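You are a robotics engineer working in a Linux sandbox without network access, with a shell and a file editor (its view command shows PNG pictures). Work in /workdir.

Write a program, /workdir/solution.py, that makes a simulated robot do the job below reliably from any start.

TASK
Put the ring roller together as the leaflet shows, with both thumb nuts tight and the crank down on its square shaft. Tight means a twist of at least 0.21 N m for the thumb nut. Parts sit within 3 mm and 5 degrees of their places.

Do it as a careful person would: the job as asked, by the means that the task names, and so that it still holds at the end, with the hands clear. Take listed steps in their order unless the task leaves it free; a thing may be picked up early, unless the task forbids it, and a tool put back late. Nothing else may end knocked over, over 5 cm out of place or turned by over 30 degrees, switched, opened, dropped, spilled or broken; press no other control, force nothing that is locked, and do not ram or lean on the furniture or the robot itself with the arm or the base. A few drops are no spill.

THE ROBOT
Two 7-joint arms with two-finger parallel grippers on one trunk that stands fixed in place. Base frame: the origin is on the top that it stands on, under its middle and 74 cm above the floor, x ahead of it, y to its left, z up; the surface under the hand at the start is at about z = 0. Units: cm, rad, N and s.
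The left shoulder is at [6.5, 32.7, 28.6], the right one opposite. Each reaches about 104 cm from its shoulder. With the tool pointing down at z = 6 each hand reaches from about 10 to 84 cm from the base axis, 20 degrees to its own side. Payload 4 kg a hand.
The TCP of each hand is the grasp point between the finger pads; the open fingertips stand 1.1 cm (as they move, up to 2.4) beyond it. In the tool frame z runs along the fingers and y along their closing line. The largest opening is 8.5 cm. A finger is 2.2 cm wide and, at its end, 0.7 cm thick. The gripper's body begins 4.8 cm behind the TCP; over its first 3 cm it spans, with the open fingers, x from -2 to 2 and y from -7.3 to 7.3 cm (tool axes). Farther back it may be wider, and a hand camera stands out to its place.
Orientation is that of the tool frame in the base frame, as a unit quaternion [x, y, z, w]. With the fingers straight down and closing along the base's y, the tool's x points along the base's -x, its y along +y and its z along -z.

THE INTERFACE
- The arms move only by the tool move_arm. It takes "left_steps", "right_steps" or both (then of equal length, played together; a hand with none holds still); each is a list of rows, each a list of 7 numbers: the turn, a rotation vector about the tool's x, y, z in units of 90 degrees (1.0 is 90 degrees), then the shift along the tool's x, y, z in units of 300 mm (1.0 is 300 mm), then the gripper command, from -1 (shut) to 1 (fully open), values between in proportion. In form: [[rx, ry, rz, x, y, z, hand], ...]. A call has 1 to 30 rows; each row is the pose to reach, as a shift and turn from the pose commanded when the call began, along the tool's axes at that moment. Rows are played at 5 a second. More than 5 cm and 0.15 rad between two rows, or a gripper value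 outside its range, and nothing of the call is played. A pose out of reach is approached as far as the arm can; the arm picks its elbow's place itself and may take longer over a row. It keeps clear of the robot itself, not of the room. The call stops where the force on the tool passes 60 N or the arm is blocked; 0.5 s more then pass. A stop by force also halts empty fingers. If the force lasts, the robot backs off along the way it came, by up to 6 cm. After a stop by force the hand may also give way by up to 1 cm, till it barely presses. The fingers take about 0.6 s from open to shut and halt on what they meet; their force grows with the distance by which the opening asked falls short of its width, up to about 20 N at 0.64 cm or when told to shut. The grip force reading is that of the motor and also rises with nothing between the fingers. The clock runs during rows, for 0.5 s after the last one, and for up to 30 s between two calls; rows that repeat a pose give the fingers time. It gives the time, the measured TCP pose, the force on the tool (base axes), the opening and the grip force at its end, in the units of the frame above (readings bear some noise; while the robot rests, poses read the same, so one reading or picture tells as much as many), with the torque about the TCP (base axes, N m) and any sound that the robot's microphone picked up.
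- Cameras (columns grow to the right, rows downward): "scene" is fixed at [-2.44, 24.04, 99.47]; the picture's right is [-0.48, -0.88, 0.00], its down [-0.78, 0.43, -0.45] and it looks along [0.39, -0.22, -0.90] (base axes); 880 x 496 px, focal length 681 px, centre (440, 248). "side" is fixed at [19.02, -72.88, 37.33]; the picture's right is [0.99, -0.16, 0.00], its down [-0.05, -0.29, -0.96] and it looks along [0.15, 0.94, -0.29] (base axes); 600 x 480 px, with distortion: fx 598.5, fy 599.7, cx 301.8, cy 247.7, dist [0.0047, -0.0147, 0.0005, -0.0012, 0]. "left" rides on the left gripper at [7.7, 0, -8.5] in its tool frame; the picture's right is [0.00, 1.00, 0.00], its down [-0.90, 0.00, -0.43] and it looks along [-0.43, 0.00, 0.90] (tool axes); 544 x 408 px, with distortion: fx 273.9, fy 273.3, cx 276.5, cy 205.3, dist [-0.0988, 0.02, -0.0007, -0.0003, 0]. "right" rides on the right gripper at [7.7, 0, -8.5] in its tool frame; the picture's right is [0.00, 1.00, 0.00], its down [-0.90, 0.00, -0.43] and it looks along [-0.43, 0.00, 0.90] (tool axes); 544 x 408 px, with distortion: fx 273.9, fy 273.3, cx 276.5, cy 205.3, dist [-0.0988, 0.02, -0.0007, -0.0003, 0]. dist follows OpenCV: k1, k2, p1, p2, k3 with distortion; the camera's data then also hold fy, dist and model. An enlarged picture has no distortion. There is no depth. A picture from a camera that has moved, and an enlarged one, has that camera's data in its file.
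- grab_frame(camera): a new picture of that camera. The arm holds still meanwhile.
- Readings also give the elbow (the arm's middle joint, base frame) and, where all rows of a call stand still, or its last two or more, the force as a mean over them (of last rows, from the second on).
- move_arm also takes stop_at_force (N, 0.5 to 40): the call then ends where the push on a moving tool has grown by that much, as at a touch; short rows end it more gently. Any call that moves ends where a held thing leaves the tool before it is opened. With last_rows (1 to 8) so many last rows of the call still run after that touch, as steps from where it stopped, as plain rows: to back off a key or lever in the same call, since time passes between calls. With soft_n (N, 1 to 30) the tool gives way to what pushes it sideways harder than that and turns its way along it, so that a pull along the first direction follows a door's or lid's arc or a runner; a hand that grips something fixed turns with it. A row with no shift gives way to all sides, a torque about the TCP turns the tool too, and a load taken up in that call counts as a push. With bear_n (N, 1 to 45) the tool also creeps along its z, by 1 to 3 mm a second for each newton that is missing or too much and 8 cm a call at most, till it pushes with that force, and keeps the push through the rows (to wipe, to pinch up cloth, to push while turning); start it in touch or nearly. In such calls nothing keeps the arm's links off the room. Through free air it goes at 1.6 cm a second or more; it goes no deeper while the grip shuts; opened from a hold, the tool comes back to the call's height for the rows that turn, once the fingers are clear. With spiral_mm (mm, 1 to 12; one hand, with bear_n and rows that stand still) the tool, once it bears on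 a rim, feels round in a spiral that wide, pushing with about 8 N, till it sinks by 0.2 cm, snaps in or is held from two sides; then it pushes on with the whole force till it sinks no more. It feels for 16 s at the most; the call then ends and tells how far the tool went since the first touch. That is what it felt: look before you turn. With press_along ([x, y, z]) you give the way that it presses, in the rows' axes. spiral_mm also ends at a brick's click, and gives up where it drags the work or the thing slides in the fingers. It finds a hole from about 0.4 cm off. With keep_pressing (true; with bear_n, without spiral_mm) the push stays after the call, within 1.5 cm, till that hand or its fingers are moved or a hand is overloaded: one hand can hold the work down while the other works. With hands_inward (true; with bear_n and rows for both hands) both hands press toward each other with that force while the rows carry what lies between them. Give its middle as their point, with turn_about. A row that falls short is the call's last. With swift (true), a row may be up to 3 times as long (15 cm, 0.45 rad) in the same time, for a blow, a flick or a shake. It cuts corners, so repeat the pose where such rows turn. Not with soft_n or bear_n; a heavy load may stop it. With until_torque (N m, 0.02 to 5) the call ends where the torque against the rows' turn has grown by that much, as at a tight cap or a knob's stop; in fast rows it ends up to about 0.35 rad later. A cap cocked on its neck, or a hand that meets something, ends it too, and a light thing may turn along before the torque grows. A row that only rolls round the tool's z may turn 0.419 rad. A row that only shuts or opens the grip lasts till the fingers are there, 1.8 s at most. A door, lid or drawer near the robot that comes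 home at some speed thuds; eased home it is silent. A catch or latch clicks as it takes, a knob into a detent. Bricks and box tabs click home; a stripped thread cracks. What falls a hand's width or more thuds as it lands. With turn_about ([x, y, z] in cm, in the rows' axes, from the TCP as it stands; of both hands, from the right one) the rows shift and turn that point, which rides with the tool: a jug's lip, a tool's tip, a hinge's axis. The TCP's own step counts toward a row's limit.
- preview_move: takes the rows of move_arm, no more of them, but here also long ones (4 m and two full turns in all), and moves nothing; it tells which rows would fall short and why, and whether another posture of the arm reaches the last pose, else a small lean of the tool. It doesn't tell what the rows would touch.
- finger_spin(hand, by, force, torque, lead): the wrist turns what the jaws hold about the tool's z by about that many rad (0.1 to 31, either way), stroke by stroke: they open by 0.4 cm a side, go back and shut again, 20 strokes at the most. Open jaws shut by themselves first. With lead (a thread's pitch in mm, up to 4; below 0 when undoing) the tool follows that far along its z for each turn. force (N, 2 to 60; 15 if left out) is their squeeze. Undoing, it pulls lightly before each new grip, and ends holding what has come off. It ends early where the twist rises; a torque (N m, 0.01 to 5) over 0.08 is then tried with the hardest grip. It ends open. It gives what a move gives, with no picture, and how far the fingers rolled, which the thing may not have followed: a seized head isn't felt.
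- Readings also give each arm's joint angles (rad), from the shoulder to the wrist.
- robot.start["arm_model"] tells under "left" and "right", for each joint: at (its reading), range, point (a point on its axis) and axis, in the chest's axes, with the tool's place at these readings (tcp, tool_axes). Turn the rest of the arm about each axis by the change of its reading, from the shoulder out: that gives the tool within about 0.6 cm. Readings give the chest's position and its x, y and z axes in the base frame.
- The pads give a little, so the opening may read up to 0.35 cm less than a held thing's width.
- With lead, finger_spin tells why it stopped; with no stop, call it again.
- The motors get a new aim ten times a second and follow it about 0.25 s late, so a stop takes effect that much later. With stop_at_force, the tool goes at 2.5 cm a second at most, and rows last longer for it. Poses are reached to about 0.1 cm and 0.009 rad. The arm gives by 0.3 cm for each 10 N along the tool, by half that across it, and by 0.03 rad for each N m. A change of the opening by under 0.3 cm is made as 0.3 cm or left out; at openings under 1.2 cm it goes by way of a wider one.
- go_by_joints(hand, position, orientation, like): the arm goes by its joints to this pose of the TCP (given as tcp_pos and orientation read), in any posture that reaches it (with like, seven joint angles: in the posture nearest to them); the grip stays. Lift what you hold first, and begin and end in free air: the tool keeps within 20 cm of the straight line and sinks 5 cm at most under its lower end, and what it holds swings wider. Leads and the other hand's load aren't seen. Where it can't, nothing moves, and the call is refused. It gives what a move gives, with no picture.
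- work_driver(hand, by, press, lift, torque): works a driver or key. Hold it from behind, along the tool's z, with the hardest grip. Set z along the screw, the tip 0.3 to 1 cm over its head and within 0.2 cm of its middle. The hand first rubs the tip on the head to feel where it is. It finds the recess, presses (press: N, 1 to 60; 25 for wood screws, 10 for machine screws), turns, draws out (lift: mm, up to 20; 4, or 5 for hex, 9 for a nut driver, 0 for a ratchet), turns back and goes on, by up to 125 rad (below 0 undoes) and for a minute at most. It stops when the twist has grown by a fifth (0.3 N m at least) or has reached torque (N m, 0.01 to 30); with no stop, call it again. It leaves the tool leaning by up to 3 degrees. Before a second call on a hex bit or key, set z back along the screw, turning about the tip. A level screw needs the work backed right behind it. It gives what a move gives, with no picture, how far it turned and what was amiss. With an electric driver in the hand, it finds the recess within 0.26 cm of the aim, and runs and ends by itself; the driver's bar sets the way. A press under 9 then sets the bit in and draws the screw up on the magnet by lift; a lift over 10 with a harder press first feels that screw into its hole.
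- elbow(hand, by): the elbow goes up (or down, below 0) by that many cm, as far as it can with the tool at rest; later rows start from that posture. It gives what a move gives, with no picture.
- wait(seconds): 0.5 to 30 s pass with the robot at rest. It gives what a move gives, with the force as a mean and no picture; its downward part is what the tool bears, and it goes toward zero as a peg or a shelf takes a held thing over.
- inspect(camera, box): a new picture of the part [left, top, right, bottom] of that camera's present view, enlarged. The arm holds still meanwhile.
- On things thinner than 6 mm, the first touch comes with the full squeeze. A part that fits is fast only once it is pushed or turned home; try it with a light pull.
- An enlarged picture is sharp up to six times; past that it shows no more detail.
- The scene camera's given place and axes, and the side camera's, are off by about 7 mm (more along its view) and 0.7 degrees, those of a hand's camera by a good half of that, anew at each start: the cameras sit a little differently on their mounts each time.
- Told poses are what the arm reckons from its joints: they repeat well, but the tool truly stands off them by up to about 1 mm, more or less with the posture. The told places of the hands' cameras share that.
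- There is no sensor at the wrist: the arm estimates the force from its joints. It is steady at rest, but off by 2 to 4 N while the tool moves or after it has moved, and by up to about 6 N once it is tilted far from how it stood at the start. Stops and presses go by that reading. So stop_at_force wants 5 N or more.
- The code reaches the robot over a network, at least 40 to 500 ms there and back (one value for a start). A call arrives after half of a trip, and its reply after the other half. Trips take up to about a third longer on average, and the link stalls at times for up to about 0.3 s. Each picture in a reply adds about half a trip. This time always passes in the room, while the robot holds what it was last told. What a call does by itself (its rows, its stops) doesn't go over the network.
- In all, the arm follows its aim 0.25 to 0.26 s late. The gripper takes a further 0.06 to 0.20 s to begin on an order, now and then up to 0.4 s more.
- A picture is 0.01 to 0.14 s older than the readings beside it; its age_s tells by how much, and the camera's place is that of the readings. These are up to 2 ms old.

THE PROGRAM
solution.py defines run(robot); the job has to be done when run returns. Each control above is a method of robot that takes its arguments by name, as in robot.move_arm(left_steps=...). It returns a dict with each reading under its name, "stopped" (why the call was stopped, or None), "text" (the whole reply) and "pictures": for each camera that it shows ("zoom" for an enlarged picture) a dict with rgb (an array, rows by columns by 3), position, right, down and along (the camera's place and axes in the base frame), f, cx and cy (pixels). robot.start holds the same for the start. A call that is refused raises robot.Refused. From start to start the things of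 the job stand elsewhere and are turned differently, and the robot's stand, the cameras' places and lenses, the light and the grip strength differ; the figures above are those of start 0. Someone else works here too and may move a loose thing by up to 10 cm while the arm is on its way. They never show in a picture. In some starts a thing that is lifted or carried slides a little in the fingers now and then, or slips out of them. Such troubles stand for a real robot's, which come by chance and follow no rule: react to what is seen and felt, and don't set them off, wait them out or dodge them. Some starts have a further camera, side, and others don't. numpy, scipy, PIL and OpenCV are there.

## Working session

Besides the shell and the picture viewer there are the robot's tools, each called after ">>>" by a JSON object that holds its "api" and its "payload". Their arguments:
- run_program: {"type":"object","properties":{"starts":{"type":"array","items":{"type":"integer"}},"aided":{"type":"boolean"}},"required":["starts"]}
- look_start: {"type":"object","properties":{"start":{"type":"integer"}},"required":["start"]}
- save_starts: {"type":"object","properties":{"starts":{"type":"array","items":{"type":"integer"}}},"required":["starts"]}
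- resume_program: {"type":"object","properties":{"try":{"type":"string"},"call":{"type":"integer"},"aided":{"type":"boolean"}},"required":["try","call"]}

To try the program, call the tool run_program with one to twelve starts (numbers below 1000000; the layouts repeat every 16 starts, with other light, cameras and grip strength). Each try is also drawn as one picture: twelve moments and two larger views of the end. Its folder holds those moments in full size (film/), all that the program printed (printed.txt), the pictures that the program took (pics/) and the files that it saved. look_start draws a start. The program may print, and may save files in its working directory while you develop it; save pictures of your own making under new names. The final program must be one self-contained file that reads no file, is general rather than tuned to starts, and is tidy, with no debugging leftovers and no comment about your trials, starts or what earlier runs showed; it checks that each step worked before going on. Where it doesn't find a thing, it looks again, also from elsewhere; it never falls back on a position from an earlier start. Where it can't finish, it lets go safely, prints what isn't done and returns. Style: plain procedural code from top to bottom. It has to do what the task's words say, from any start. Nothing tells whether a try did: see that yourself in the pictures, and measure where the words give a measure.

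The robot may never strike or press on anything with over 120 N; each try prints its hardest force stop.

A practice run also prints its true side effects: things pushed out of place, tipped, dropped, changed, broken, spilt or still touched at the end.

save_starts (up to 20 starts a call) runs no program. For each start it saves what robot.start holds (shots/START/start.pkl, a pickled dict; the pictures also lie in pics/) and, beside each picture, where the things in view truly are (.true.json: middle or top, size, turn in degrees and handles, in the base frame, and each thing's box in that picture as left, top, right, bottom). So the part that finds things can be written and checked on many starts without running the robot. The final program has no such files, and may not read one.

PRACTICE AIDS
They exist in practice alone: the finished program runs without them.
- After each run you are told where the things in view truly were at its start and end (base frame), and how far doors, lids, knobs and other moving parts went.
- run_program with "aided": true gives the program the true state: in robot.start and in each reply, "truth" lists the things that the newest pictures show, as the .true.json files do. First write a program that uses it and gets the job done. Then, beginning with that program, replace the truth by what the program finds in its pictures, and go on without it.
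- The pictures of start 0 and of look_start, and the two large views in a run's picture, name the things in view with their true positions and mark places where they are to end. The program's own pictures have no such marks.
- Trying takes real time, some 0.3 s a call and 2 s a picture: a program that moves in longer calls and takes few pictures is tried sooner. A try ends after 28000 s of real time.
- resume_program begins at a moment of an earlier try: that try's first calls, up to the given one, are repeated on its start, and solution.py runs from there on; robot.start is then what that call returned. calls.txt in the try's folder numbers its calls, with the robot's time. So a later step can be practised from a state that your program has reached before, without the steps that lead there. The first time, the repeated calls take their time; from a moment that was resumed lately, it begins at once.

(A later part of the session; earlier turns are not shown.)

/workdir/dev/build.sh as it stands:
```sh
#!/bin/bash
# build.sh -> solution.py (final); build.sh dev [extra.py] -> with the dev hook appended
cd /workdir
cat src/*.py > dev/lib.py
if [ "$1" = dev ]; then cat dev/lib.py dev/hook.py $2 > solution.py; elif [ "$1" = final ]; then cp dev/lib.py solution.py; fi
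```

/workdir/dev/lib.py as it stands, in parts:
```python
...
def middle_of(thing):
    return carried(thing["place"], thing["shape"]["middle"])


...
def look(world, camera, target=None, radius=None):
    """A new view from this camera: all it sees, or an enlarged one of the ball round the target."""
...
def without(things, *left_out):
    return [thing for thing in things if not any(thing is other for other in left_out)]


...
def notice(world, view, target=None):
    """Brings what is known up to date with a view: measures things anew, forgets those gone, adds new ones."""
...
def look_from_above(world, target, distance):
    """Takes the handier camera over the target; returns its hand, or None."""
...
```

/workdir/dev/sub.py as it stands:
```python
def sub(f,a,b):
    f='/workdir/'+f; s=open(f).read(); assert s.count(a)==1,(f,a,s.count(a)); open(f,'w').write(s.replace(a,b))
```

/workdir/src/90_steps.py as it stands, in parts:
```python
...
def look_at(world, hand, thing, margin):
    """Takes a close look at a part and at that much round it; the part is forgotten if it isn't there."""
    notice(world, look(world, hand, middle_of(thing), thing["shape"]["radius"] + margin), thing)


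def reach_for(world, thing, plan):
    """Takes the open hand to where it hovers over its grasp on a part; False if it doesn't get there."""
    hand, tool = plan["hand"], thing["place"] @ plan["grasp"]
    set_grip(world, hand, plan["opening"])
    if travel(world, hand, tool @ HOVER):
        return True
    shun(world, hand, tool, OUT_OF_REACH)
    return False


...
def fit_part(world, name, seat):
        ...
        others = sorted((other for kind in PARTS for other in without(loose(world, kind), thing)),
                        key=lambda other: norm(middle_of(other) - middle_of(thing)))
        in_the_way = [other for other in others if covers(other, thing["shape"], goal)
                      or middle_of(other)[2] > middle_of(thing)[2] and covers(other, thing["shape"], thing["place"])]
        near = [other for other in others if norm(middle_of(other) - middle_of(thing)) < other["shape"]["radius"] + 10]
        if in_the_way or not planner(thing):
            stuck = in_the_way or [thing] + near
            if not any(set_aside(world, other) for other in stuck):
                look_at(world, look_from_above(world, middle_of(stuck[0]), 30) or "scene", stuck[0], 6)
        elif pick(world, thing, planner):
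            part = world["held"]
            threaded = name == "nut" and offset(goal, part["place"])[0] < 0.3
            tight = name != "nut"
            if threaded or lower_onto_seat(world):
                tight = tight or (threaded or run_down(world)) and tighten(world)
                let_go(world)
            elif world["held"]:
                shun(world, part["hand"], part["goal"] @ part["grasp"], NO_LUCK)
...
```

>>> {"api": "resume_program", "payload": {"try": "038_start513", "call": 75, "aided": true}}

```text
start 513: the program ran to its end; ended at 210 s after 32 calls; force stops 0; side effects: none; picture: runs/039_start513/film.png
truly, at the start (base frame, cm): bronze bush middle [12.6, 25.6, 1.8], turned -37.0 degrees; grooved roller middle [44.8, -0.7, 1.5], turned -71.0 degrees; bronze bush middle [39.5, 17.1, 1.8], turned -179.0 degrees; grooved roller middle [16.7, 9.9, 1.5], turned -127.0 degrees; knurled drive roller middle [16.2, -7.5, 4.5], turned -45.0 degrees; bridge plate middle [18.8, -24.8, 0.5], turned -66.0 degrees; crank middle [38.2, -18.7, 3.0], turned 153.0 degrees; thumb nut middle [45.8, 20.8, 0.8], turned -92.0 degrees; thumb nut middle [34.3, 14.6, 0.8], turned 94.0 degrees; leaflet middle [62.8, -3.3, 13.3], turned -90.0 degrees; crank rest middle [35.7, -26.2, 1.8], turned -96.0 degrees; rolled steel ring middle [63.9, 42.9, 2.4], turned -79.0 degrees; rolled steel ring middle [64.0, 43.0, 0.8], turned -90.0 degrees
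truly, at the end (base frame, cm): bronze bush middle [28.2, 0.5, 3.8], turned -39.0 degrees; grooved roller middle [44.8, -0.7, 1.5], turned -71.0 degrees; bronze bush middle [28.2, -8.5, 3.8], turned 34.0 degrees; grooved roller middle [16.7, 9.9, 1.5], turned -127.0 degrees; knurled drive roller middle [16.2, -7.5, 4.5], turned -45.0 degrees; bridge plate middle [18.8, -24.8, 0.5], turned -66.0 degrees; crank middle [38.2, -18.7, 3.0], turned 153.0 degrees; thumb nut middle [45.8, 20.8, 0.8], turned -92.0 degrees; thumb nut middle [34.3, 14.6, 0.8], turned 94.0 degrees; roller rest middle [27.5, -39.0, 1.1], turned -90.0 degrees
step 1 bush call 75 clock None
Not done: fit a roller, fit a roller, fit a drive, fit a bridge, fit a nut, fit a nut, fit a crank, turn the crank as shown
clock 209.6 real 175
```

```bash
cd /workdir && grep "best_plan\|shun\|<pick\|set_aside\|confirm" runs/039_start513/log.txt | cut -c1-170; echo '{"quick":1,"until":4,"resume":"038_start525/w_101.pkl"}' > dev/cfg.json
```

```text
[   0.0]   <best_plan> cpu 0.0 bush right c18.6 open4.0 w2.0 g[-1.77 -0.    3.09] tilt 54/45 goal[28.22 -8.56  2.  ] t0 h-165
[   0.0]   <best_plan> cpu 0.0 bush right c18.6 open4.0 w2.0 g[-1.77 -0.    3.09] tilt 54/45 goal[28.22 -8.56  2.  ] t0 h-165
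[ 151.4]   <shun> right [40.4  12.32  2.76] 15 reach_for
[ 151.4]   <best_plan> cpu 0.0 bush right c33.1 open4.0 w2.0 g[-1.77 -0.    3.09] tilt 54/45 goal[28.22 -8.56  2.  ] t0 h-165
[ 152.8]   <shun> right [40.4  12.32  2.76] 15 reach_for
[ 152.8]   <best_plan> cpu 0.0 bush right c48.1 open4.0 w2.0 g[-1.77 -0.    3.09] tilt 54/45 goal[28.22 -8.56  2.  ] t0 h-165
[ 154.2]   <shun> right [40.4  12.32  2.76] 15 reach_for
[ 154.2]   <best_plan> cpu 0.0 None
[ 154.2]   <pick> cpu 0.2 False
[ 154.2]   <best_plan> cpu 0.0 None
[ 154.2]   <best_plan> cpu 0.1 bush right c14.4 open4.0 w2.0 g[-1.78 -0.    3.13] tilt 39/60 goal[26. 18.  0.] t0 h150
[ 154.2]   <best_plan> cpu 0.1 bush right c14.4 open4.0 w2.0 g[-1.78 -0.    3.13] tilt 39/60 goal[26. 18.  0.] t0 h150
[ 162.1]   <best_plan> cpu 0.1 bush right c13.7 open4.0 w2.0 g[-1.78 -0.    3.13] tilt 39/60 goal[26. 18.  0.] t0 h150
[ 169.5]   <pick> cpu 2.9 True
[ 169.5]   <best_plan> cpu 0.0 bush right c11.7 open8.5 w2.0 g[-1.78 -0.    3.13] tilt 38/60 goal[26. 18.  0.] t0 h150
[ 180.5]   <set_aside> cpu 4.1 True
[ 180.5]   <best_plan> cpu 0.4 bush right c3.1 open4.0 w2.0 g[0.   0.   3.21] tilt 0/0 goal[28.22 -8.56  2.  ] t0 h90
[ 180.5]   <best_plan> cpu 0.4 bush right c3.1 open4.0 w2.0 g[0.   0.   3.21] tilt 0/0 goal[28.22 -8.56  2.  ] t0 h90
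[ 185.0]   <best_plan> cpu 0.4 bush right c2.9 open4.0 w2.0 g[0.   0.   3.21] tilt 0/0 goal[28.22 -8.56  2.  ] t0 h90
[ 190.6]   <pick> cpu 1.0 True
[ 202.8]   <confirm> cpu 0.2 (True, 'bush[28.22 -8.56  3.75] t0 h91 q0.90 s0.89')
```

>>> {"api": "resume_program", "payload": {"try": "038_start525", "call": 101, "aided": true}}

```text
start 525: the program ran to its end; ended at 308 s after 52 calls; force stops 0; side effects: none; picture: runs/040_start525/film.png
truly, at the start (base frame, cm): bronze bush middle [19.6, -21.0, 1.8], turned 16.0 degrees; grooved roller middle [39.6, 41.0, 1.5], turned -113.0 degrees; bronze bush middle [27.3, 15.9, 1.8], turned 84.0 degrees; grooved roller middle [19.0, 20.5, 1.5], turned 23.0 degrees; knurled drive roller middle [24.1, -27.5, 4.5], turned -71.0 degrees; bridge plate middle [15.2, -6.3, 0.5], turned -131.0 degrees; crank middle [41.5, -14.7, 1.3], turned 64.0 degrees; thumb nut middle [33.4, 31.4, 0.8], turned 63.0 degrees; thumb nut middle [35.2, 23.3, 0.8], turned 25.0 degrees; crank rest middle [40.5, -27.5, 1.8], turned -90.0 degrees; leaflet middle [57.6, -8.3, 13.3], turned -94.0 degrees; roller rest middle [27.5, -39.0, 1.1], turned -90.0 degrees
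truly, at the end (base frame, cm): bronze bush middle [28.3, -8.5, 3.8], turned -125.0 degrees; grooved roller middle [39.6, 41.0, 1.5], turned -113.0 degrees; bronze bush middle [28.2, 0.6, 3.8], turned 53.0 degrees; grooved roller middle [28.2, 0.6, 3.8], turned 9.0 degrees; knurled drive roller middle [24.1, -27.5, 4.5], turned -71.0 degrees; bridge plate middle [13.9, -18.0, 0.5], turned -150.0 degrees; crank middle [41.5, -14.7, 1.3], turned 64.0 degrees; thumb nut middle [33.4, 31.4, 0.8], turned 63.0 degrees; thumb nut middle [35.2, 23.3, 0.8], turned 25.0 degrees; roller rest middle [27.5, -39.0, 1.1], turned -90.0 degrees
step 3 roller call 101 clock None
Not done: fit a roller, fit a drive, fit a bridge, fit a nut, fit a nut, fit a crank, turn the crank as shown
clock 307.8 real 242
```

```bash
cd /workdir && grep "best_plan\|shun\|<pick\|set_aside\|confirm\|notice\|inspect\|<search> cpu [0-9.]* \['" runs/040_start525/log.txt | cut -c1-170 | sed -n 1,70p
```

```text
[   0.0]   <best_plan> cpu 0.0 None
[   0.0]   <best_plan> cpu 0.1 None
[   0.0]   <set_aside> cpu 0.5 False
[   0.0]   <best_plan> cpu 0.0 bridge left c5.9 open5.2 w3.2 g[ 3.   -0.    2.48] tilt 0/0 goal[ 12.32 -15.1    0.  ] t0 h-60
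[   0.0]   <best_plan> cpu 0.0 bridge left c5.9 open5.2 w3.2 g[ 3.   -0.    2.48] tilt 0/0 goal[ 12.32 -15.1    0.  ] t0 h-60
[ 218.9] #105 inspect {'camera': 'left', 'box': [73, 36, 480, 342]}
[ 218.9]   <settle> notice bridge[15.31 -6.19  0.49] t0 h-41 q0.77 s0.90
[ 218.9]   <best_plan> cpu 0.0 bridge left c4.7 open5.2 w3.2 g[ 3.   -0.    2.48] tilt 0/0 goal[ 12.32 -15.1    0.  ] t0 h-60
[ 227.3]   <pick> cpu 2.5 True
[ 227.3]   <best_plan> cpu 0.0 bridge left c4.6 open8.5 w3.2 g[ 3.   -0.    2.48] tilt 0/0 goal[ 12.32 -15.1    0.  ] t0 h-60
[ 229.3] #109 inspect {'camera': 'left', 'box': [38, 48, 517, 408]}
[ 235.0] #114 inspect {'camera': 'left', 'box': [52, 26, 493, 357]}
[ 235.0]   <settle> notice bridge[ 14.08 -17.93   0.49] t0 h-60 q0.80 s0.88
[ 235.0]   <set_aside> cpu 6.2 True
[ 235.0]   <best_plan> cpu 0.0 None
[ 235.0]   <best_plan> cpu 0.1 None
[ 235.0]   <set_aside> cpu 0.4 False
[ 240.5] #116 inspect {'camera': 'left', 'box': [173, 88, 384, 246]}
[ 240.5]   <best_plan> cpu 0.0 None
[ 240.5]   <best_plan> cpu 0.1 None
[ 240.5]   <set_aside> cpu 0.4 False
[ 244.2] #118 inspect {'camera': 'left', 'box': [172, 85, 383, 244]}
[ 244.2]   <best_plan> cpu 0.0 None
[ 244.2]   <best_plan> cpu 0.1 None
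[ 244.2]   <set_aside> cpu 0.4 False
[ 247.8] #120 inspect {'camera': 'left', 'box': [172, 86, 383, 244]}
[ 247.8]   <best_plan> cpu 0.0 None
[ 247.8]   <best_plan> cpu 0.1 None
[ 247.8]   <set_aside> cpu 0.4 False
[ 251.5] #122 inspect {'camera': 'left', 'box': [171, 86, 382, 245]}
[ 251.5]   <best_plan> cpu 0.0 None
[ 251.5]   <best_plan> cpu 0.1 None
[ 251.5]   <set_aside> cpu 0.4 False
[ 254.5] #124 inspect {'camera': 'left', 'box': [172, 84, 385, 243]}
[ 254.5]   <best_plan> cpu 0.0 None
[ 254.5]   <best_plan> cpu 0.1 None
[ 254.5]   <set_aside> cpu 0.4 False
[ 258.0] #126 inspect {'camera': 'left', 'box': [172, 87, 383, 245]}
[ 258.0]   <best_plan> cpu 0.0 None
[ 258.0]   <best_plan> cpu 0.1 None
[ 258.0]   <set_aside> cpu 0.4 False
[ 260.8] #128 inspect {'camera': 'left', 'box': [170, 87, 381, 245]}
[ 260.8]   <best_plan> cpu 0.0 None
[ 260.8]   <best_plan> cpu 0.1 None
[ 260.8]   <set_aside> cpu 0.4 False
[ 263.8] #130 inspect {'camera': 'left', 'box': [173, 85, 385, 244]}
[ 263.8]   <best_plan> cpu 0.0 None
[ 263.8]   <best_plan> cpu 0.1 None
[ 263.8]   <set_aside> cpu 0.4 False
[ 267.4] #132 inspect {'camera': 'left', 'box': [172, 86, 384, 244]}
[ 267.4]   <best_plan> cpu 0.0 None
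[ 267.4]   <best_plan> cpu 0.1 None
[ 267.4]   <set_aside> cpu 0.4 False
[ 270.9] #134 inspect {'camera': 'left', 'box': [171, 86, 382, 245]}
[ 270.9]   <best_plan> cpu 0.0 None
[ 270.9]   <best_plan> cpu 0.1 None
[ 270.9]   <set_aside> cpu 0.4 False
[ 273.9] #136 inspect {'camera': 'left', 'box': [172, 85, 383, 244]}
[ 273.9]   <best_plan> cpu 0.0 None
[ 273.9]   <best_plan> cpu 0.1 None
[ 273.9]   <set_aside> cpu 0.4 False
[ 277.2] #138 inspect {'camera': 'left', 'box': [173, 86, 383, 244]}
[ 277.2]   <best_plan> cpu 0.0 None
[ 277.2]   <best_plan> cpu 0.1 None
[ 277.2]   <set_aside> cpu 0.4 False
[ 280.4] #140 inspect {'camera': 'left', 'box': [172, 85, 383, 244]}
[ 280.4]   <best_plan> cpu 0.0 None
[ 280.4]   <best_plan> cpu 0.1 None
[ 280.4]   <set_aside> cpu 0.3 False
[ 282.7] #142 inspect {'camera': 'left', 'box': [172, 87, 383, 245]}
```

```bash
cd /workdir && python - <<'E'
import sys; sys.path.insert(0,'dev')
from sub import sub
sub('src/90_steps.py','''                look_at(world, look_from_above(world, middle_of(stuck[0]), 30) or "scene", stuck[0], 6)
''','''                look_anew(world, stuck[0])
''')
sub('src/90_steps.py','''def reach_for(''','''def look_anew(world, thing):
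    """Forgets a part that no hand can take, and looks from above at what really is where it seemed to be."""
    hand = look_from_above(world, middle_of(thing), 30) or "scene"
    world["things"] = without(world["things"], thing)
    notice(world, look(world, hand, middle_of(thing), thing["shape"]["radius"] + 6))


def reach_for(''')
E
dev/build.sh dev
```

```text
(no output)
```

>>> {"api": "resume_program", "payload": {"try": "038_start525", "call": 101, "aided": true}}

```text
start 525: the program ran to its end; ended at 284 s after 35 calls; force stops 0; side effects: none; picture: runs/041_start525/film.png
truly, at the start (base frame, cm): bronze bush middle [19.6, -21.0, 1.8], turned 16.0 degrees; grooved roller middle [39.6, 41.0, 1.5], turned -113.0 degrees; bronze bush middle [27.3, 15.9, 1.8], turned 84.0 degrees; grooved roller middle [19.0, 20.5, 1.5], turned 23.0 degrees; knurled drive roller middle [24.1, -27.5, 4.5], turned -71.0 degrees; bridge plate middle [15.2, -6.3, 0.5], turned -131.0 degrees; crank middle [41.5, -14.7, 1.3], turned 64.0 degrees; thumb nut middle [33.4, 31.4, 0.8], turned 63.0 degrees; thumb nut middle [35.2, 23.3, 0.8], turned 25.0 degrees; crank rest middle [40.5, -27.5, 1.8], turned -90.0 degrees; leaflet middle [57.6, -8.3, 13.3], turned -94.0 degrees; roller rest middle [27.5, -39.0, 1.1], turned -90.0 degrees
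truly, at the end (base frame, cm): bronze bush middle [28.2, -8.5, 3.8], turned -125.0 degrees; grooved roller middle [28.2, -8.5, 3.8], turned 128.0 degrees; bronze bush middle [28.2, 0.6, 3.8], turned 53.0 degrees; grooved roller middle [28.2, 0.6, 3.8], turned 9.0 degrees; knurled drive roller middle [24.1, -27.5, 4.5], turned -71.0 degrees; bridge plate middle [14.0, -18.1, 0.5], turned -150.0 degrees; crank middle [41.5, -14.7, 1.3], turned 64.0 degrees; thumb nut middle [33.4, 31.4, 0.8], turned 63.0 degrees; thumb nut middle [35.2, 23.3, 0.8], turned 25.0 degrees; roller rest middle [27.5, -39.0, 1.1], turned -90.0 degrees
step 3 roller call 101 clock None
Not done: fit a drive, fit a bridge, fit a nut, fit a nut, fit a crank, turn the crank as shown
clock 283.5 real 190
```

```bash
cd /workdir && echo '{"quick":1,"drop":0.3}' > dev/cfg.json; dev/build.sh dev
```

```text
(no output)
```

>>> {"api": "run_program", "payload": {"starts": [528,530,531,532,534,535,536,537,538,539,540,542], "aided": true}}

```text
start 528: the program ran to its end; ended at 451 s after 246 calls; force stops 0; side effects: none; picture: runs/042_start528/film.png
truly, at the start (base frame, cm): bronze bush middle [38.4, 34.3, 1.8], turned 13.0 degrees; grooved roller middle [18.1, 6.6, 1.5], turned 41.0 degrees; bronze bush middle [38.5, 22.9, 1.8], turned 132.0 degrees; grooved roller middle [26.6, 23.5, 1.5], turned 37.0 degrees; knurled drive roller middle [17.9, -2.4, 2.5], turned 85.0 degrees; bridge plate middle [14.1, -14.9, 0.5], turned 9.0 degrees; crank middle [41.8, -17.7, 5.1], turned -112.0 degrees; thumb nut middle [35.0, 43.5, 0.8], turned -82.0 degrees; thumb nut middle [18.0, 15.1, 0.8], turned 177.0 degrees; crank rest middle [40.2, -14.0, 1.8], turned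 -58.0 degrees; leaflet middle [60.5, 13.5, 13.3], turned -82.0 degrees; roller rest middle [27.5, -29.0, 1.1], turned -90.0 degrees; rolled steel ring middle [63.9, 52.9, 2.4], turned -79.0 degrees; rolled steel ring middle [64.0, 53.0, 0.8], turned -90.0 degrees
truly, at the end (base frame, cm): bronze bush middle [28.2, 10.4, 3.8], turned -31.0 degrees; grooved roller middle [28.2, 10.4, 3.8], turned 168.0 degrees; bronze bush middle [28.2, 1.6, 3.8], turned 59.0 degrees; grooved roller middle [28.2, 1.6, 3.8], turned 19.0 degrees; knurled drive roller middle [34.6, 5.9, 5.0], turned -180.0 degrees; bridge plate middle [31.6, 5.9, 6.0], turned -91.0 degrees; crank middle [34.6, 0.7, 10.2], turned -90.0 degrees; thumb nut middle [28.2, 10.5, 8.1], turned 152.0 degrees; thumb nut middle [28.2, 1.5, 8.1], turned 86.0 degrees
step 0 bush call 27 clock 55.7
step 1 bush call 42 clock 85.8
step 2 roller call 57 clock 107.0
step 3 roller call 93 clock 174.0
step 4 drive call 108 clock 197.6
step 5 bridge call 137 clock 265.2
step 6 nut call 152 clock 290.9
step 7 nut call 168 clock 313.7
step 8 crank call 216 clock 404.9
The ring roller is put together.
clock 450.7 real 1171

start 530: the program ran to its end; ended at 479 s after 247 calls; force stops 0; side effects: none; picture: runs/042_start530/film.png
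truly, at the start (base frame, cm): bronze bush middle [21.7, 37.2, 1.8], turned 38.0 degrees; grooved roller middle [6.2, 9.0, 1.5], turned -87.0 degrees; bronze bush middle [26.5, 31.7, 1.8], turned 1.0 degrees; grooved roller middle [45.2, 27.5, 1.5], turned 103.0 degrees; knurled drive roller middle [19.7, -35.9, 4.5], turned -39.0 degrees; bridge plate middle [29.2, -22.8, 0.5], turned -107.0 degrees; crank middle [39.4, -39.4, 2.9], turned 171.0 degrees; thumb nut middle [42.7, 12.4, 0.8], turned 67.0 degrees; thumb nut middle [35.1, 12.5, 0.8], turned 136.0 degrees; crank rest middle [40.5, -27.5, 1.8], turned -90.0 degrees; leaflet middle [62.3, -1.9, 13.3], turned -85.0 degrees; roller rest middle [27.5, -39.0, 1.1], turned -90.0 degrees; grease tin middle [67.0, -46.0, 4.3], turned -102.0 degrees
truly, at the end (base frame, cm): bronze bush middle [28.2, 0.5, 3.8], turned 63.0 degrees; grooved roller middle [28.2, -8.5, 3.8], turned -104.0 degrees; bronze bush middle [28.2, -8.5, 3.8], turned -86.0 degrees; grooved roller middle [28.1, 0.5, 3.8], turned 89.0 degrees; knurled drive roller middle [34.6, -4.1, 5.0], turned 180.0 degrees; bridge plate middle [31.6, -4.1, 6.0], turned -91.0 degrees; crank middle [34.6, -9.4, 10.2], turned -90.0 degrees; thumb nut middle [28.2, 0.5, 8.1], turned -46.0 degrees; thumb nut middle [28.2, -8.5, 8.1], turned 66.0 degrees; roller rest middle [27.5, -39.0, 1.1], turned -90.0 degrees
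step 0 bush call 30 clock 65.8
step 1 bush call 46 clock 103.6
step 2 roller call 61 clock 127.7
step 3 roller call 107 clock 217.4
step 4 drive call 124 clock 255.3
step 5 bridge call 171 clock 354.6
step 6 nut call 186 clock 380.1
step 7 nut call 202 clock 403.8
step 8 crank call 226 clock 435.4
The ring roller is put together.
clock 479.2 real 1251

start 531: the program ran to its end; ended at 700 s after 317 calls; force stops 0; side effects: none; picture: runs/042_start531/film.png
truly, at the start (base frame, cm): bronze bush middle [13.2, 27.4, 1.8], turned 52.0 degrees; grooved roller middle [40.0, 15.0, 1.5], turned 144.0 degrees; bronze bush middle [48.6, 14.8, 1.8], turned -75.0 degrees; grooved roller middle [14.5, 10.0, 1.5], turned -156.0 degrees; knurled drive roller middle [41.7, -42.3, 4.5], turned -127.0 degrees; bridge plate middle [21.3, -26.5, 0.5], turned 2.0 degrees; crank middle [15.7, -18.8, 2.9], turned 53.0 degrees; thumb nut middle [43.6, 30.9, 0.8], turned -85.0 degrees; thumb nut middle [22.1, 28.1, 0.8], turned -7.0 degrees; leaflet middle [60.4, -16.2, 13.3], turned -97.0 degrees; crank rest middle [40.5, -27.5, 1.8], turned -90.0 degrees; grease tin middle [67.0, -46.0, 4.3], turned -102.0 degrees; roller rest middle [27.5, -39.0, 1.1], turned -90.0 degrees; rolled steel ring middle [63.9, 42.9, 2.4], turned -79.0 degrees
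truly, at the end (base frame, cm): bronze bush middle [28.2, -8.5, 3.8], turned -8.0 degrees; grooved roller middle [28.2, -8.5, 3.8], turned 112.0 degrees; bronze bush middle [28.2, 0.5, 3.8], turned -89.0 degrees; grooved roller middle [28.2, 0.5, 3.8], turned -160.0 degrees; knurled drive roller middle [34.6, -4.1, 5.0], turned -90.0 degrees; bridge plate middle [31.6, -4.1, 6.0], turned -91.0 degrees; crank middle [34.7, -9.4, 10.2], turned -90.0 degrees; thumb nut middle [28.2, 0.5, 8.1], turned 159.0 degrees; thumb nut middle [28.2, -8.5, 8.1], turned -115.0 degrees; roller rest middle [27.5, -39.0, 1.1], turned -90.0 degrees
step 0 bush call 29 clock 68.3
step 1 bush call 44 clock 102.3
step 2 roller call 72 clock 167.1
step 3 roller call 87 clock 190.5
step 4 drive call 102 clock 214.1
step 5 bridge call 142 clock 291.5
step 6 nut call 182 clock 387.8
step 7 nut call 198 clock 412.7
step 8 crank call 235 clock 484.5
The ring roller is put together.
clock 699.5 real 1654

start 532: the program ran to its end; ended at 457 s after 225 calls; force stops 0; side effects: none; picture: runs/042_start532/film.png
truly, at the start (base frame, cm): bronze bush middle [16.7, 1.9, 1.8], turned 41.0 degrees; grooved roller middle [21.5, 10.5, 1.5], turned 95.0 degrees; bronze bush middle [19.2, 31.9, 1.8], turned 41.0 degrees; grooved roller middle [41.6, 8.1, 1.5], turned 109.0 degrees; knurled drive roller middle [29.7, -17.7, 4.5], turned -168.0 degrees; bridge plate middle [9.5, -17.3, 0.5], turned 153.0 degrees; crank middle [45.0, -7.1, 2.9], turned 101.0 degrees; thumb nut middle [39.7, 16.3, 0.8], turned -147.0 degrees; thumb nut middle [40.0, 36.3, 0.8], turned 154.0 degrees; leaflet middle [61.9, 4.1, 13.3], turned -92.0 degrees; rolled steel ring middle [63.9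, 42.9, 2.4], turned -79.0 degrees; rolled steel ring middle [64.0, 43.0, 0.8], turned -90.0 degrees; crank rest middle [40.5, -27.5, 1.8], turned -90.0 degrees
truly, at the end (base frame, cm): bronze bush middle [28.2, 0.5, 3.8], turned 48.0 degrees; grooved roller middle [28.3, 0.5, 3.8], turned 80.0 degrees; bronze bush middle [28.2, -8.5, 3.8], turned -26.0 degrees; grooved roller middle [28.3, -8.5, 3.8], turned 135.0 degrees; knurled drive roller middle [34.6, -4.1, 5.0], turned 179.0 degrees; bridge plate middle [31.6, -4.1, 6.0], turned -91.0 degrees; crank middle [34.6, -9.3, 10.2], turned -91.0 degrees; thumb nut middle [28.2, -8.5, 8.1], turned 126.0 degrees; thumb nut middle [28.2, 0.5, 8.1], turned 82.0 degrees; roller rest middle [27.5, -39.0, 1.1], turned -90.0 degrees
step 0 bush call 30 clock 70.3
step 1 bush call 46 clock 111.0
step 2 roller call 90 clock 199.1
step 3 roller call 107 clock 235.3
step 4 drive call 122 clock 260.1
step 5 bridge call 138 clock 293.2
step 6 nut call 153 clock 321.0
step 7 nut call 169 clock 347.1
step 8 crank call 203 clock 413.5
The ring roller is put together.
clock 457.0 real 1132

start 534: the program ran to its end; ended at 416 s after 226 calls; force stops 0; side effects: none; picture: runs/042_start534/film.png
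truly, at the start (base frame, cm): bronze bush middle [43.6, 0.6, 1.8], turned 133.0 degrees; grooved roller middle [5.5, 21.5, 1.5], turned -38.0 degrees; bronze bush middle [17.8, 15.0, 1.8], turned 77.0 degrees; grooved roller middle [26.2, 27.9, 1.5], turned -32.0 degrees; knurled drive roller middle [18.0, -29.3, 4.5], turned -58.0 degrees; bridge plate middle [14.6, -13.6, 0.5], turned 128.0 degrees; crank middle [41.4, -11.3, 1.3], turned 153.0 degrees; thumb nut middle [32.7, 35.7, 0.8], turned -78.0 degrees; thumb nut middle [23.8, 36.4, 0.8], turned -135.0 degrees; leaflet middle [60.9, 2.4, 13.3], turned -88.0 degrees; crank rest middle [37.1, -21.1, 1.8], turned -100.0 degrees; roller rest middle [27.5, -29.0, 1.1], turned -90.0 degrees; grease tin middle [67.0, -36.0, 4.3], turned -102.0 degrees
truly, at the end (base frame, cm): bronze bush middle [28.2, 10.4, 3.8], turned 160.0 degrees; grooved roller middle [28.2, 1.6, 3.8], turned -97.0 degrees; bronze bush middle [28.2, 1.5, 3.8], turned 48.0 degrees; grooved roller middle [28.2, 10.4, 3.8], turned -60.0 degrees; knurled drive roller middle [34.6, 5.9, 5.0], turned -91.0 degrees; bridge plate middle [31.6, 6.0, 6.0], turned -90.0 degrees; crank middle [34.4, 0.9, 10.4], turned -91.0 degrees; thumb nut middle [28.2, 10.5, 8.1], turned -161.0 degrees; thumb nut middle [28.2, 1.5, 8.1], turned 95.0 degrees
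step 0 bush call 25 clock 54.1
step 1 bush call 40 clock 79.9
step 2 roller call 55 clock 98.1
step 3 roller call 70 clock 118.8
step 4 drive call 85 clock 140.7
step 5 bridge call 103 clock 173.0
step 6 nut call 118 clock 195.8
step 7 nut call 134 clock 215.1
step 8 crank call 164 clock 269.9
The ring roller is put together.
clock 415.7 real 1083

start 535: the program ran to its end; ended at 760 s after 402 calls; force stops 0; side effects: none; picture: runs/042_start535/film.png
truly, at the start (base frame, cm): bronze bush middle [14.3, -19.3, 1.8], turned 149.0 degrees; grooved roller middle [18.9, -0.5, 1.5], turned -84.0 degrees; bronze bush middle [29.9, 36.0, 1.8], turned -167.0 degrees; grooved roller middle [40.6, 28.7, 1.5], turned 138.0 degrees; knurled drive roller middle [27.5, -41.8, 2.5], turned -82.0 degrees; bridge plate middle [27.6, -23.0, 0.5], turned 137.0 degrees; crank middle [25.9, -30.6, 2.9], turned -165.0 degrees; thumb nut middle [17.1, 8.4, 0.8], turned 20.0 degrees; thumb nut middle [23.2, 11.1, 0.8], turned -58.0 degrees; leaflet middle [58.5, -1.7, 13.3], turned -78.0 degrees; crank rest middle [40.5, -27.5, 1.8], turned -90.0 degrees; roller rest middle [17.0, -41.5, 1.1], turned -82.0 degrees
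truly, at the end (base frame, cm): bronze bush middle [28.2, -8.5, 3.8], turned -180.0 degrees; grooved roller middle [28.2, 0.5, 3.8], turned -78.0 degrees; bronze bush middle [28.2, 0.5, 3.8], turned 150.0 degrees; grooved roller middle [28.2, -8.5, 3.8], turned 103.0 degrees; knurled drive roller middle [34.6, -4.1, 5.0], turned -90.0 degrees; bridge plate middle [31.5, -4.0, 6.0], turned -90.0 degrees; crank middle [34.6, -9.2, 10.3], turned -90.0 degrees; thumb nut middle [28.2, -8.5, 8.1], turned -68.0 degrees; thumb nut middle [28.2, 0.5, 8.1], turned 68.0 degrees; roller rest middle [17.0, -41.5, 1.1], turned -82.0 degrees
step 0 bush call 28 clock 65.6
step 1 bush call 43 clock 90.1
step 2 roller call 58 clock 109.4
step 3 roller call 73 clock 127.8
step 4 drive call 105 clock 175.3
step 5 bridge call 168 clock 291.4
step 6 nut call 197 clock 334.2
step 7 nut call 214 clock 362.1
step 8 crank call 230 clock 380.1
The ring roller is put together.
clock 759.5 real 1735

start 536: the program ran to its end; ended at 420 s after 209 calls; force stops 0; side effects: none; picture: runs/042_start536/film.png
truly, at the start (base frame, cm): bronze bush middle [34.1, 28.8, 1.8], turned 80.0 degrees; grooved roller middle [17.8, 12.7, 1.5], turned 74.0 degrees; bronze bush middle [31.2, 39.0, 1.8], turned -43.0 degrees; grooved roller middle [48.3, 46.6, 1.5], turned -175.0 degrees; knurled drive roller middle [47.2, -33.6, 4.5], turned -25.0 degrees; bridge plate middle [28.5, -14.4, 0.5], turned -105.0 degrees; crank middle [38.7, -6.3, 2.9], turned -133.0 degrees; thumb nut middle [40.3, 19.4, 0.8], turned -25.0 degrees; thumb nut middle [17.0, 36.3, 0.8], turned -106.0 degrees; leaflet middle [60.2, 1.0, 13.3], turned -99.0 degrees; rolled steel ring middle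 [63.9, 52.9, 2.4], turned -79.0 degrees; crank rest middle [40.5, -17.5, 1.8], turned -90.0 degrees; rolled steel ring middle [64.0, 53.0, 0.8], turned -90.0 degrees; roller rest middle [27.5, -29.0, 1.1], turned -90.0 degrees
truly, at the end (base frame, cm): bronze bush middle [28.2, 1.5, 3.8], turned 37.0 degrees; grooved roller middle [28.1, 10.5, 3.8], turned 72.0 degrees; bronze bush middle [28.2, 10.5, 3.8], turned -103.0 degrees; grooved roller middle [28.2, 1.5, 3.8], turned 124.0 degrees; knurled drive roller middle [34.6, 6.0, 5.0], turned 0.0 degrees; bridge plate middle [31.6, 6.1, 5.9], turned -90.0 degrees; crank middle [34.6, 1.1, 10.5], turned -90.0 degrees; thumb nut middle [28.2, 10.5, 8.1], turned -98.0 degrees; thumb nut middle [28.2, 1.5, 8.1], turned 152.0 degrees
step 0 bush call 29 clock 58.0
step 1 bush call 44 clock 94.4
step 2 roller call 71 clock 154.2
step 3 roller call 87 clock 186.1
step 4 drive call 103 clock 216.9
step 5 bridge call 119 clock 246.8
step 6 nut call 135 clock 278.2
step 7 nut call 151 clock 300.7
step 8 crank call 187 clock 367.5
The ring roller is put together.
clock 419.6 real 1062

start 537: the program ran to its end; ended at 584 s after 288 calls; force stops 0; side effects: none; picture: runs/042_start537/film.png
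truly, at the start (base frame, cm): bronze bush middle [40.6, 32.6, 1.8], turned 67.0 degrees; grooved roller middle [23.0, 39.9, 1.5], turned 133.0 degrees; bronze bush middle [39.4, 41.9, 1.8], turned 145.0 degrees; grooved roller middle [28.0, 61.2, 1.5], turned -143.0 degrees; knurled drive roller middle [13.0, -12.5, 4.5], turned -42.0 degrees; bridge plate middle [12.8, 16.1, 0.5], turned -145.0 degrees; crank middle [41.1, 28.1, 2.9], turned 162.0 degrees; thumb nut middle [19.8, 28.5, 0.8], turned 65.0 degrees; thumb nut middle [31.1, 42.7, 0.8], turned -66.0 degrees; crank rest middle [40.5, -7.5, 1.8], turned -90.0 degrees; roller rest middle [27.5, -19.0, 1.1], turned -90.0 degrees; leaflet middle [61.7, 25.2, 13.3], turned -86.0 degrees; rolled steel ring middle [63.9, 62.9, 2.4], turned -79.0 degrees; rolled steel ring middle [64.0, 63.0, 0.8], turned -90.0 degrees
truly, at the end (base frame, cm): bronze bush middle [28.2, 11.4, 3.8], turned -117.0 degrees; grooved roller middle [28.2, 11.4, 3.8], turned 150.0 degrees; bronze bush middle [28.2, 20.5, 3.8], turned 44.0 degrees; grooved roller middle [28.1, 20.4, 3.8], turned 140.0 degrees; knurled drive roller middle [34.6, 15.9, 5.0], turned 0.0 degrees; bridge plate middle [31.6, 15.9, 6.0], turned -91.0 degrees; crank middle [34.7, 10.6, 10.2], turned -90.0 degrees; thumb nut middle [28.2, 11.5, 8.1], turned 14.0 degrees; thumb nut middle [28.2, 20.5, 8.1], turned -161.0 degrees
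step 0 bush call 27 clock 55.0
step 1 bush call 42 clock 86.4
step 2 roller call 86 clock 172.1
step 3 roller call 119 clock 230.4
step 4 drive call 136 clock 263.1
step 5 bridge call 154 clock 299.0
step 6 nut call 171 clock 332.5
step 7 nut call 189 clock 365.8
step 8 crank call 208 clock 401.1
The ring roller is put together.
clock 584.2 real 1454

start 538: the program ran to its end; ended at 620 s after 307 calls; force stops 0; side effects: none; picture: runs/042_start538/film.png
truly, at the start (base frame, cm): bronze bush middle [28.7, 28.3, 1.8], turned -164.0 degrees; grooved roller middle [14.9, 5.7, 1.5], turned 143.0 degrees; bronze bush middle [30.3, 33.2, 1.8], turned -172.0 degrees; grooved roller middle [29.6, 20.8, 1.5], turned -92.0 degrees; knurled drive roller middle [25.6, -22.0, 4.5], turned -155.0 degrees; bridge plate middle [11.2, -17.0, 0.5], turned -98.0 degrees; crank middle [37.8, -33.7, 2.9], turned -174.0 degrees; thumb nut middle [39.3, 5.6, 0.8], turned -162.0 degrees; thumb nut middle [4.7, 8.5, 0.8], turned 134.0 degrees; leaflet middle [53.4, 3.2, 13.3], turned -90.0 degrees; crank rest middle [35.5, -22.5, 1.8], turned -90.0 degrees; rolled steel ring middle [58.9, 47.9, 2.4], turned -79.0 degrees; rolled steel ring middle [59.0, 48.0, 0.8], turned -90.0 degrees; roller rest middle [22.5, -34.0, 1.1], turned -90.0 degrees; grease tin middle [62.0, -41.0, 4.3], turned -102.0 degrees
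truly, at the end (base frame, cm): bronze bush middle [23.2, 5.5, 3.8], turned -164.0 degrees; grooved roller middle [23.2, -3.5, 3.8], turned 131.0 degrees; bronze bush middle [23.2, -3.5, 3.8], turned -175.0 degrees; grooved roller middle [23.3, 5.5, 3.8], turned -78.0 degrees; knurled drive roller middle [29.6, 0.9, 5.0], turned -90.0 degrees; bridge plate middle [26.6, 0.9, 6.0], turned -91.0 degrees; crank middle [29.7, -4.3, 10.2], turned -90.0 degrees; thumb nut middle [23.2, -3.5, 8.1], turned -128.0 degrees; thumb nut middle [23.2, 5.5, 8.1], turned 51.0 degrees; roller rest middle [22.5, -34.0, 1.1], turned -90.0 degrees
step 0 bush call 29 clock 66.0
step 1 bush call 45 clock 100.2
step 2 roller call 91 clock 177.9
step 3 roller call 106 clock 202.0
step 4 drive call 121 clock 226.3
step 5 bridge call 200 clock 406.9
step 6 nut call 221 clock 456.5
step 7 nut call 252 clock 515.7
step 8 crank call 280 clock 570.8
The ring roller is put together.
clock 619.8 real 1591

start 539: the program ran to its end; ended at 538 s after 300 calls; force stops 0; side effects: none; picture: runs/042_start539/film.png
truly, at the start (base frame, cm): bronze bush middle [11.6, 26.4, 1.8], turned 102.0 degrees; grooved roller middle [9.4, 48.1, 1.5], turned 73.0 degrees; bronze bush middle [44.9, 20.3, 1.8], turned -54.0 degrees; grooved roller middle [32.2, 50.9, 1.5], turned 17.0 degrees; knurled drive roller middle [31.1, 7.0, 4.5], turned 18.0 degrees; bridge plate middle [16.0, 5.3, 0.5], turned 67.0 degrees; crank middle [44.5, 3.2, 3.6], turned 59.0 degrees; thumb nut middle [23.7, 63.5, 0.8], turned -105.0 degrees; thumb nut middle [46.1, 25.8, 0.8], turned -101.0 degrees; crank rest middle [42.5, 0.7, 1.8], turned -85.0 degrees; roller rest middle [27.5, -9.0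, 1.1], turned -90.0 degrees; rolled steel ring middle [63.9, 72.9, 2.4], turned -79.0 degrees; grease tin middle [67.0, -16.0, 4.3], turned -102.0 degrees; leaflet middle [64.4, 28.6, 13.3], turned -87.0 degrees; rolled steel ring middle [64.0, 73.0, 0.8], turned -90.0 degrees
truly, at the end (base frame, cm): bronze bush middle [28.2, 21.6, 3.8], turned 103.0 degrees; grooved roller middle [28.2, 30.6, 3.8], turned 81.0 degrees; bronze bush middle [28.2, 30.6, 3.8], turned -37.0 degrees; grooved roller middle [28.2, 21.6, 3.8], turned -41.0 degrees; knurled drive roller middle [34.6, 26.0, 5.0], turned 90.0 degrees; bridge plate middle [31.5, 26.0, 6.0], turned -90.0 degrees; crank middle [34.6, 20.9, 10.4], turned -90.0 degrees; thumb nut middle [28.2, 21.5, 8.1], turned 113.0 degrees; thumb nut middle [28.2, 30.5, 8.1], turned -55.0 degrees
step 0 bush call 33 clock 65.6
step 1 bush call 48 clock 86.3
step 2 roller call 63 clock 105.5
step 3 roller call 87 clock 144.3
step 4 drive call 104 clock 173.6
step 5 bridge call 134 clock 225.0
step 6 nut call 172 clock 283.1
step 7 nut call 263 clock 475.8
step 8 crank call 281 clock 504.7
The ring roller is put together.
clock 537.5 real 1375

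start 540: the program ran to its end; ended at 520 s after 250 calls; force stops 0; side effects: none; picture: runs/042_start540/film.png
truly, at the start (base frame, cm): bronze bush middle [39.4, 16.4, 1.8], turned 14.0 degrees; grooved roller middle [25.6, 21.1, 1.5], turned -100.0 degrees; bronze bush middle [22.1, 29.0, 1.8], turned 159.0 degrees; grooved roller middle [11.0, 4.6, 1.5], turned 118.0 degrees; knurled drive roller middle [35.7, -36.8, 4.5], turned -32.0 degrees; bridge plate middle [20.0, -18.3, 0.5], turned -132.0 degrees; crank middle [16.6, -20.2, 2.9], turned -61.0 degrees; thumb nut middle [9.6, 12.5, 0.8], turned -109.0 degrees; thumb nut middle [3.9, 22.9, 0.8], turned 92.0 degrees; leaflet middle [55.4, 5.5, 13.3], turned -95.0 degrees; crank rest middle [35.5, -22.5, 1.8], turned -90.0 degrees; rolled steel ring middle [58.9, 47.9, 2.4], turned -79.0 degrees; rolled steel ring middle [59.0, 48.0, 0.8], turned -90.0 degrees; grease tin middle [62.0, -41.0, 4.3], turned -102.0 degrees; roller rest middle [22.5, -34.0, 1.1], turned -90.0 degrees
truly, at the end (base frame, cm): 
step 0 bush call 26 clock 60.6
step 1 bush call 42 clock 92.0
step 2 roller call 57 clock 116.7
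step 3 roller call 72 clock 142.1
step 4 drive call 105 clock 198.0
step 5 bridge call 146 clock 312.0
step 6 nut call 172 clock 360.9
step 7 nut call 207 clock 443.9
Not done: fit a nut, fit a crank, turn the crank as shown
clock 519.5 real 1337

start 542: the program ran to its end; ended at 524 s after 298 calls; force stops 0; side effects: none; picture: runs/042_start542/film.png
truly, at the start (base frame, cm): bronze bush middle [37.8, -52.6, 1.8], turned 75.0 degrees; grooved roller middle [22.9, -45.1, 1.5], turned 81.0 degrees; bronze bush middle [19.2, -9.0, 1.8], turned -14.0 degrees; grooved roller middle [25.4, -59.1, 1.5], turned -52.0 degrees; knurled drive roller middle [6.9, -21.6, 4.5], turned 15.0 degrees; bridge plate middle [36.1, -16.3, 0.5], turned 162.0 degrees; crank middle [49.5, -26.1, 2.9], turned -35.0 degrees; thumb nut middle [12.8, -55.7, 0.8], turned -72.0 degrees; thumb nut middle [34.1, -37.2, 0.8], turned -66.0 degrees; roller rest middle [22.5, 9.0, 1.1], turned 90.0 degrees
truly, at the end (base frame, cm): bronze bush middle [21.8, -21.5, 3.8], turned 134.0 degrees; grooved roller middle [21.8, -21.5, 3.8], turned 37.0 degrees; bronze bush middle [21.7, -30.5, 3.8], turned -29.0 degrees; grooved roller middle [21.7, -30.5, 3.8], turned -110.0 degrees; knurled drive roller middle [15.4, -26.0, 5.0], turned 0.0 degrees; bridge plate middle [18.4, -26.0, 6.0], turned 90.0 degrees; crank middle [15.3, -20.9, 10.3], turned 90.0 degrees; thumb nut middle [21.8, -30.5, 8.1], turned -51.0 degrees; thumb nut middle [21.8, -21.5, 8.1], turned -177.0 degrees
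step 0 bush call 27 clock 55.1
step 1 bush call 62 clock 115.3
step 2 roller call 79 clock 143.9
step 3 roller call 96 clock 175.8
step 4 drive call 130 clock 230.9
step 5 bridge call 159 clock 275.3
step 6 nut call 183 clock 323.0
step 7 nut call 213 clock 376.6
step 8 crank call 240 clock 412.1
The ring roller is put together.
clock 523.6 real 1370
```

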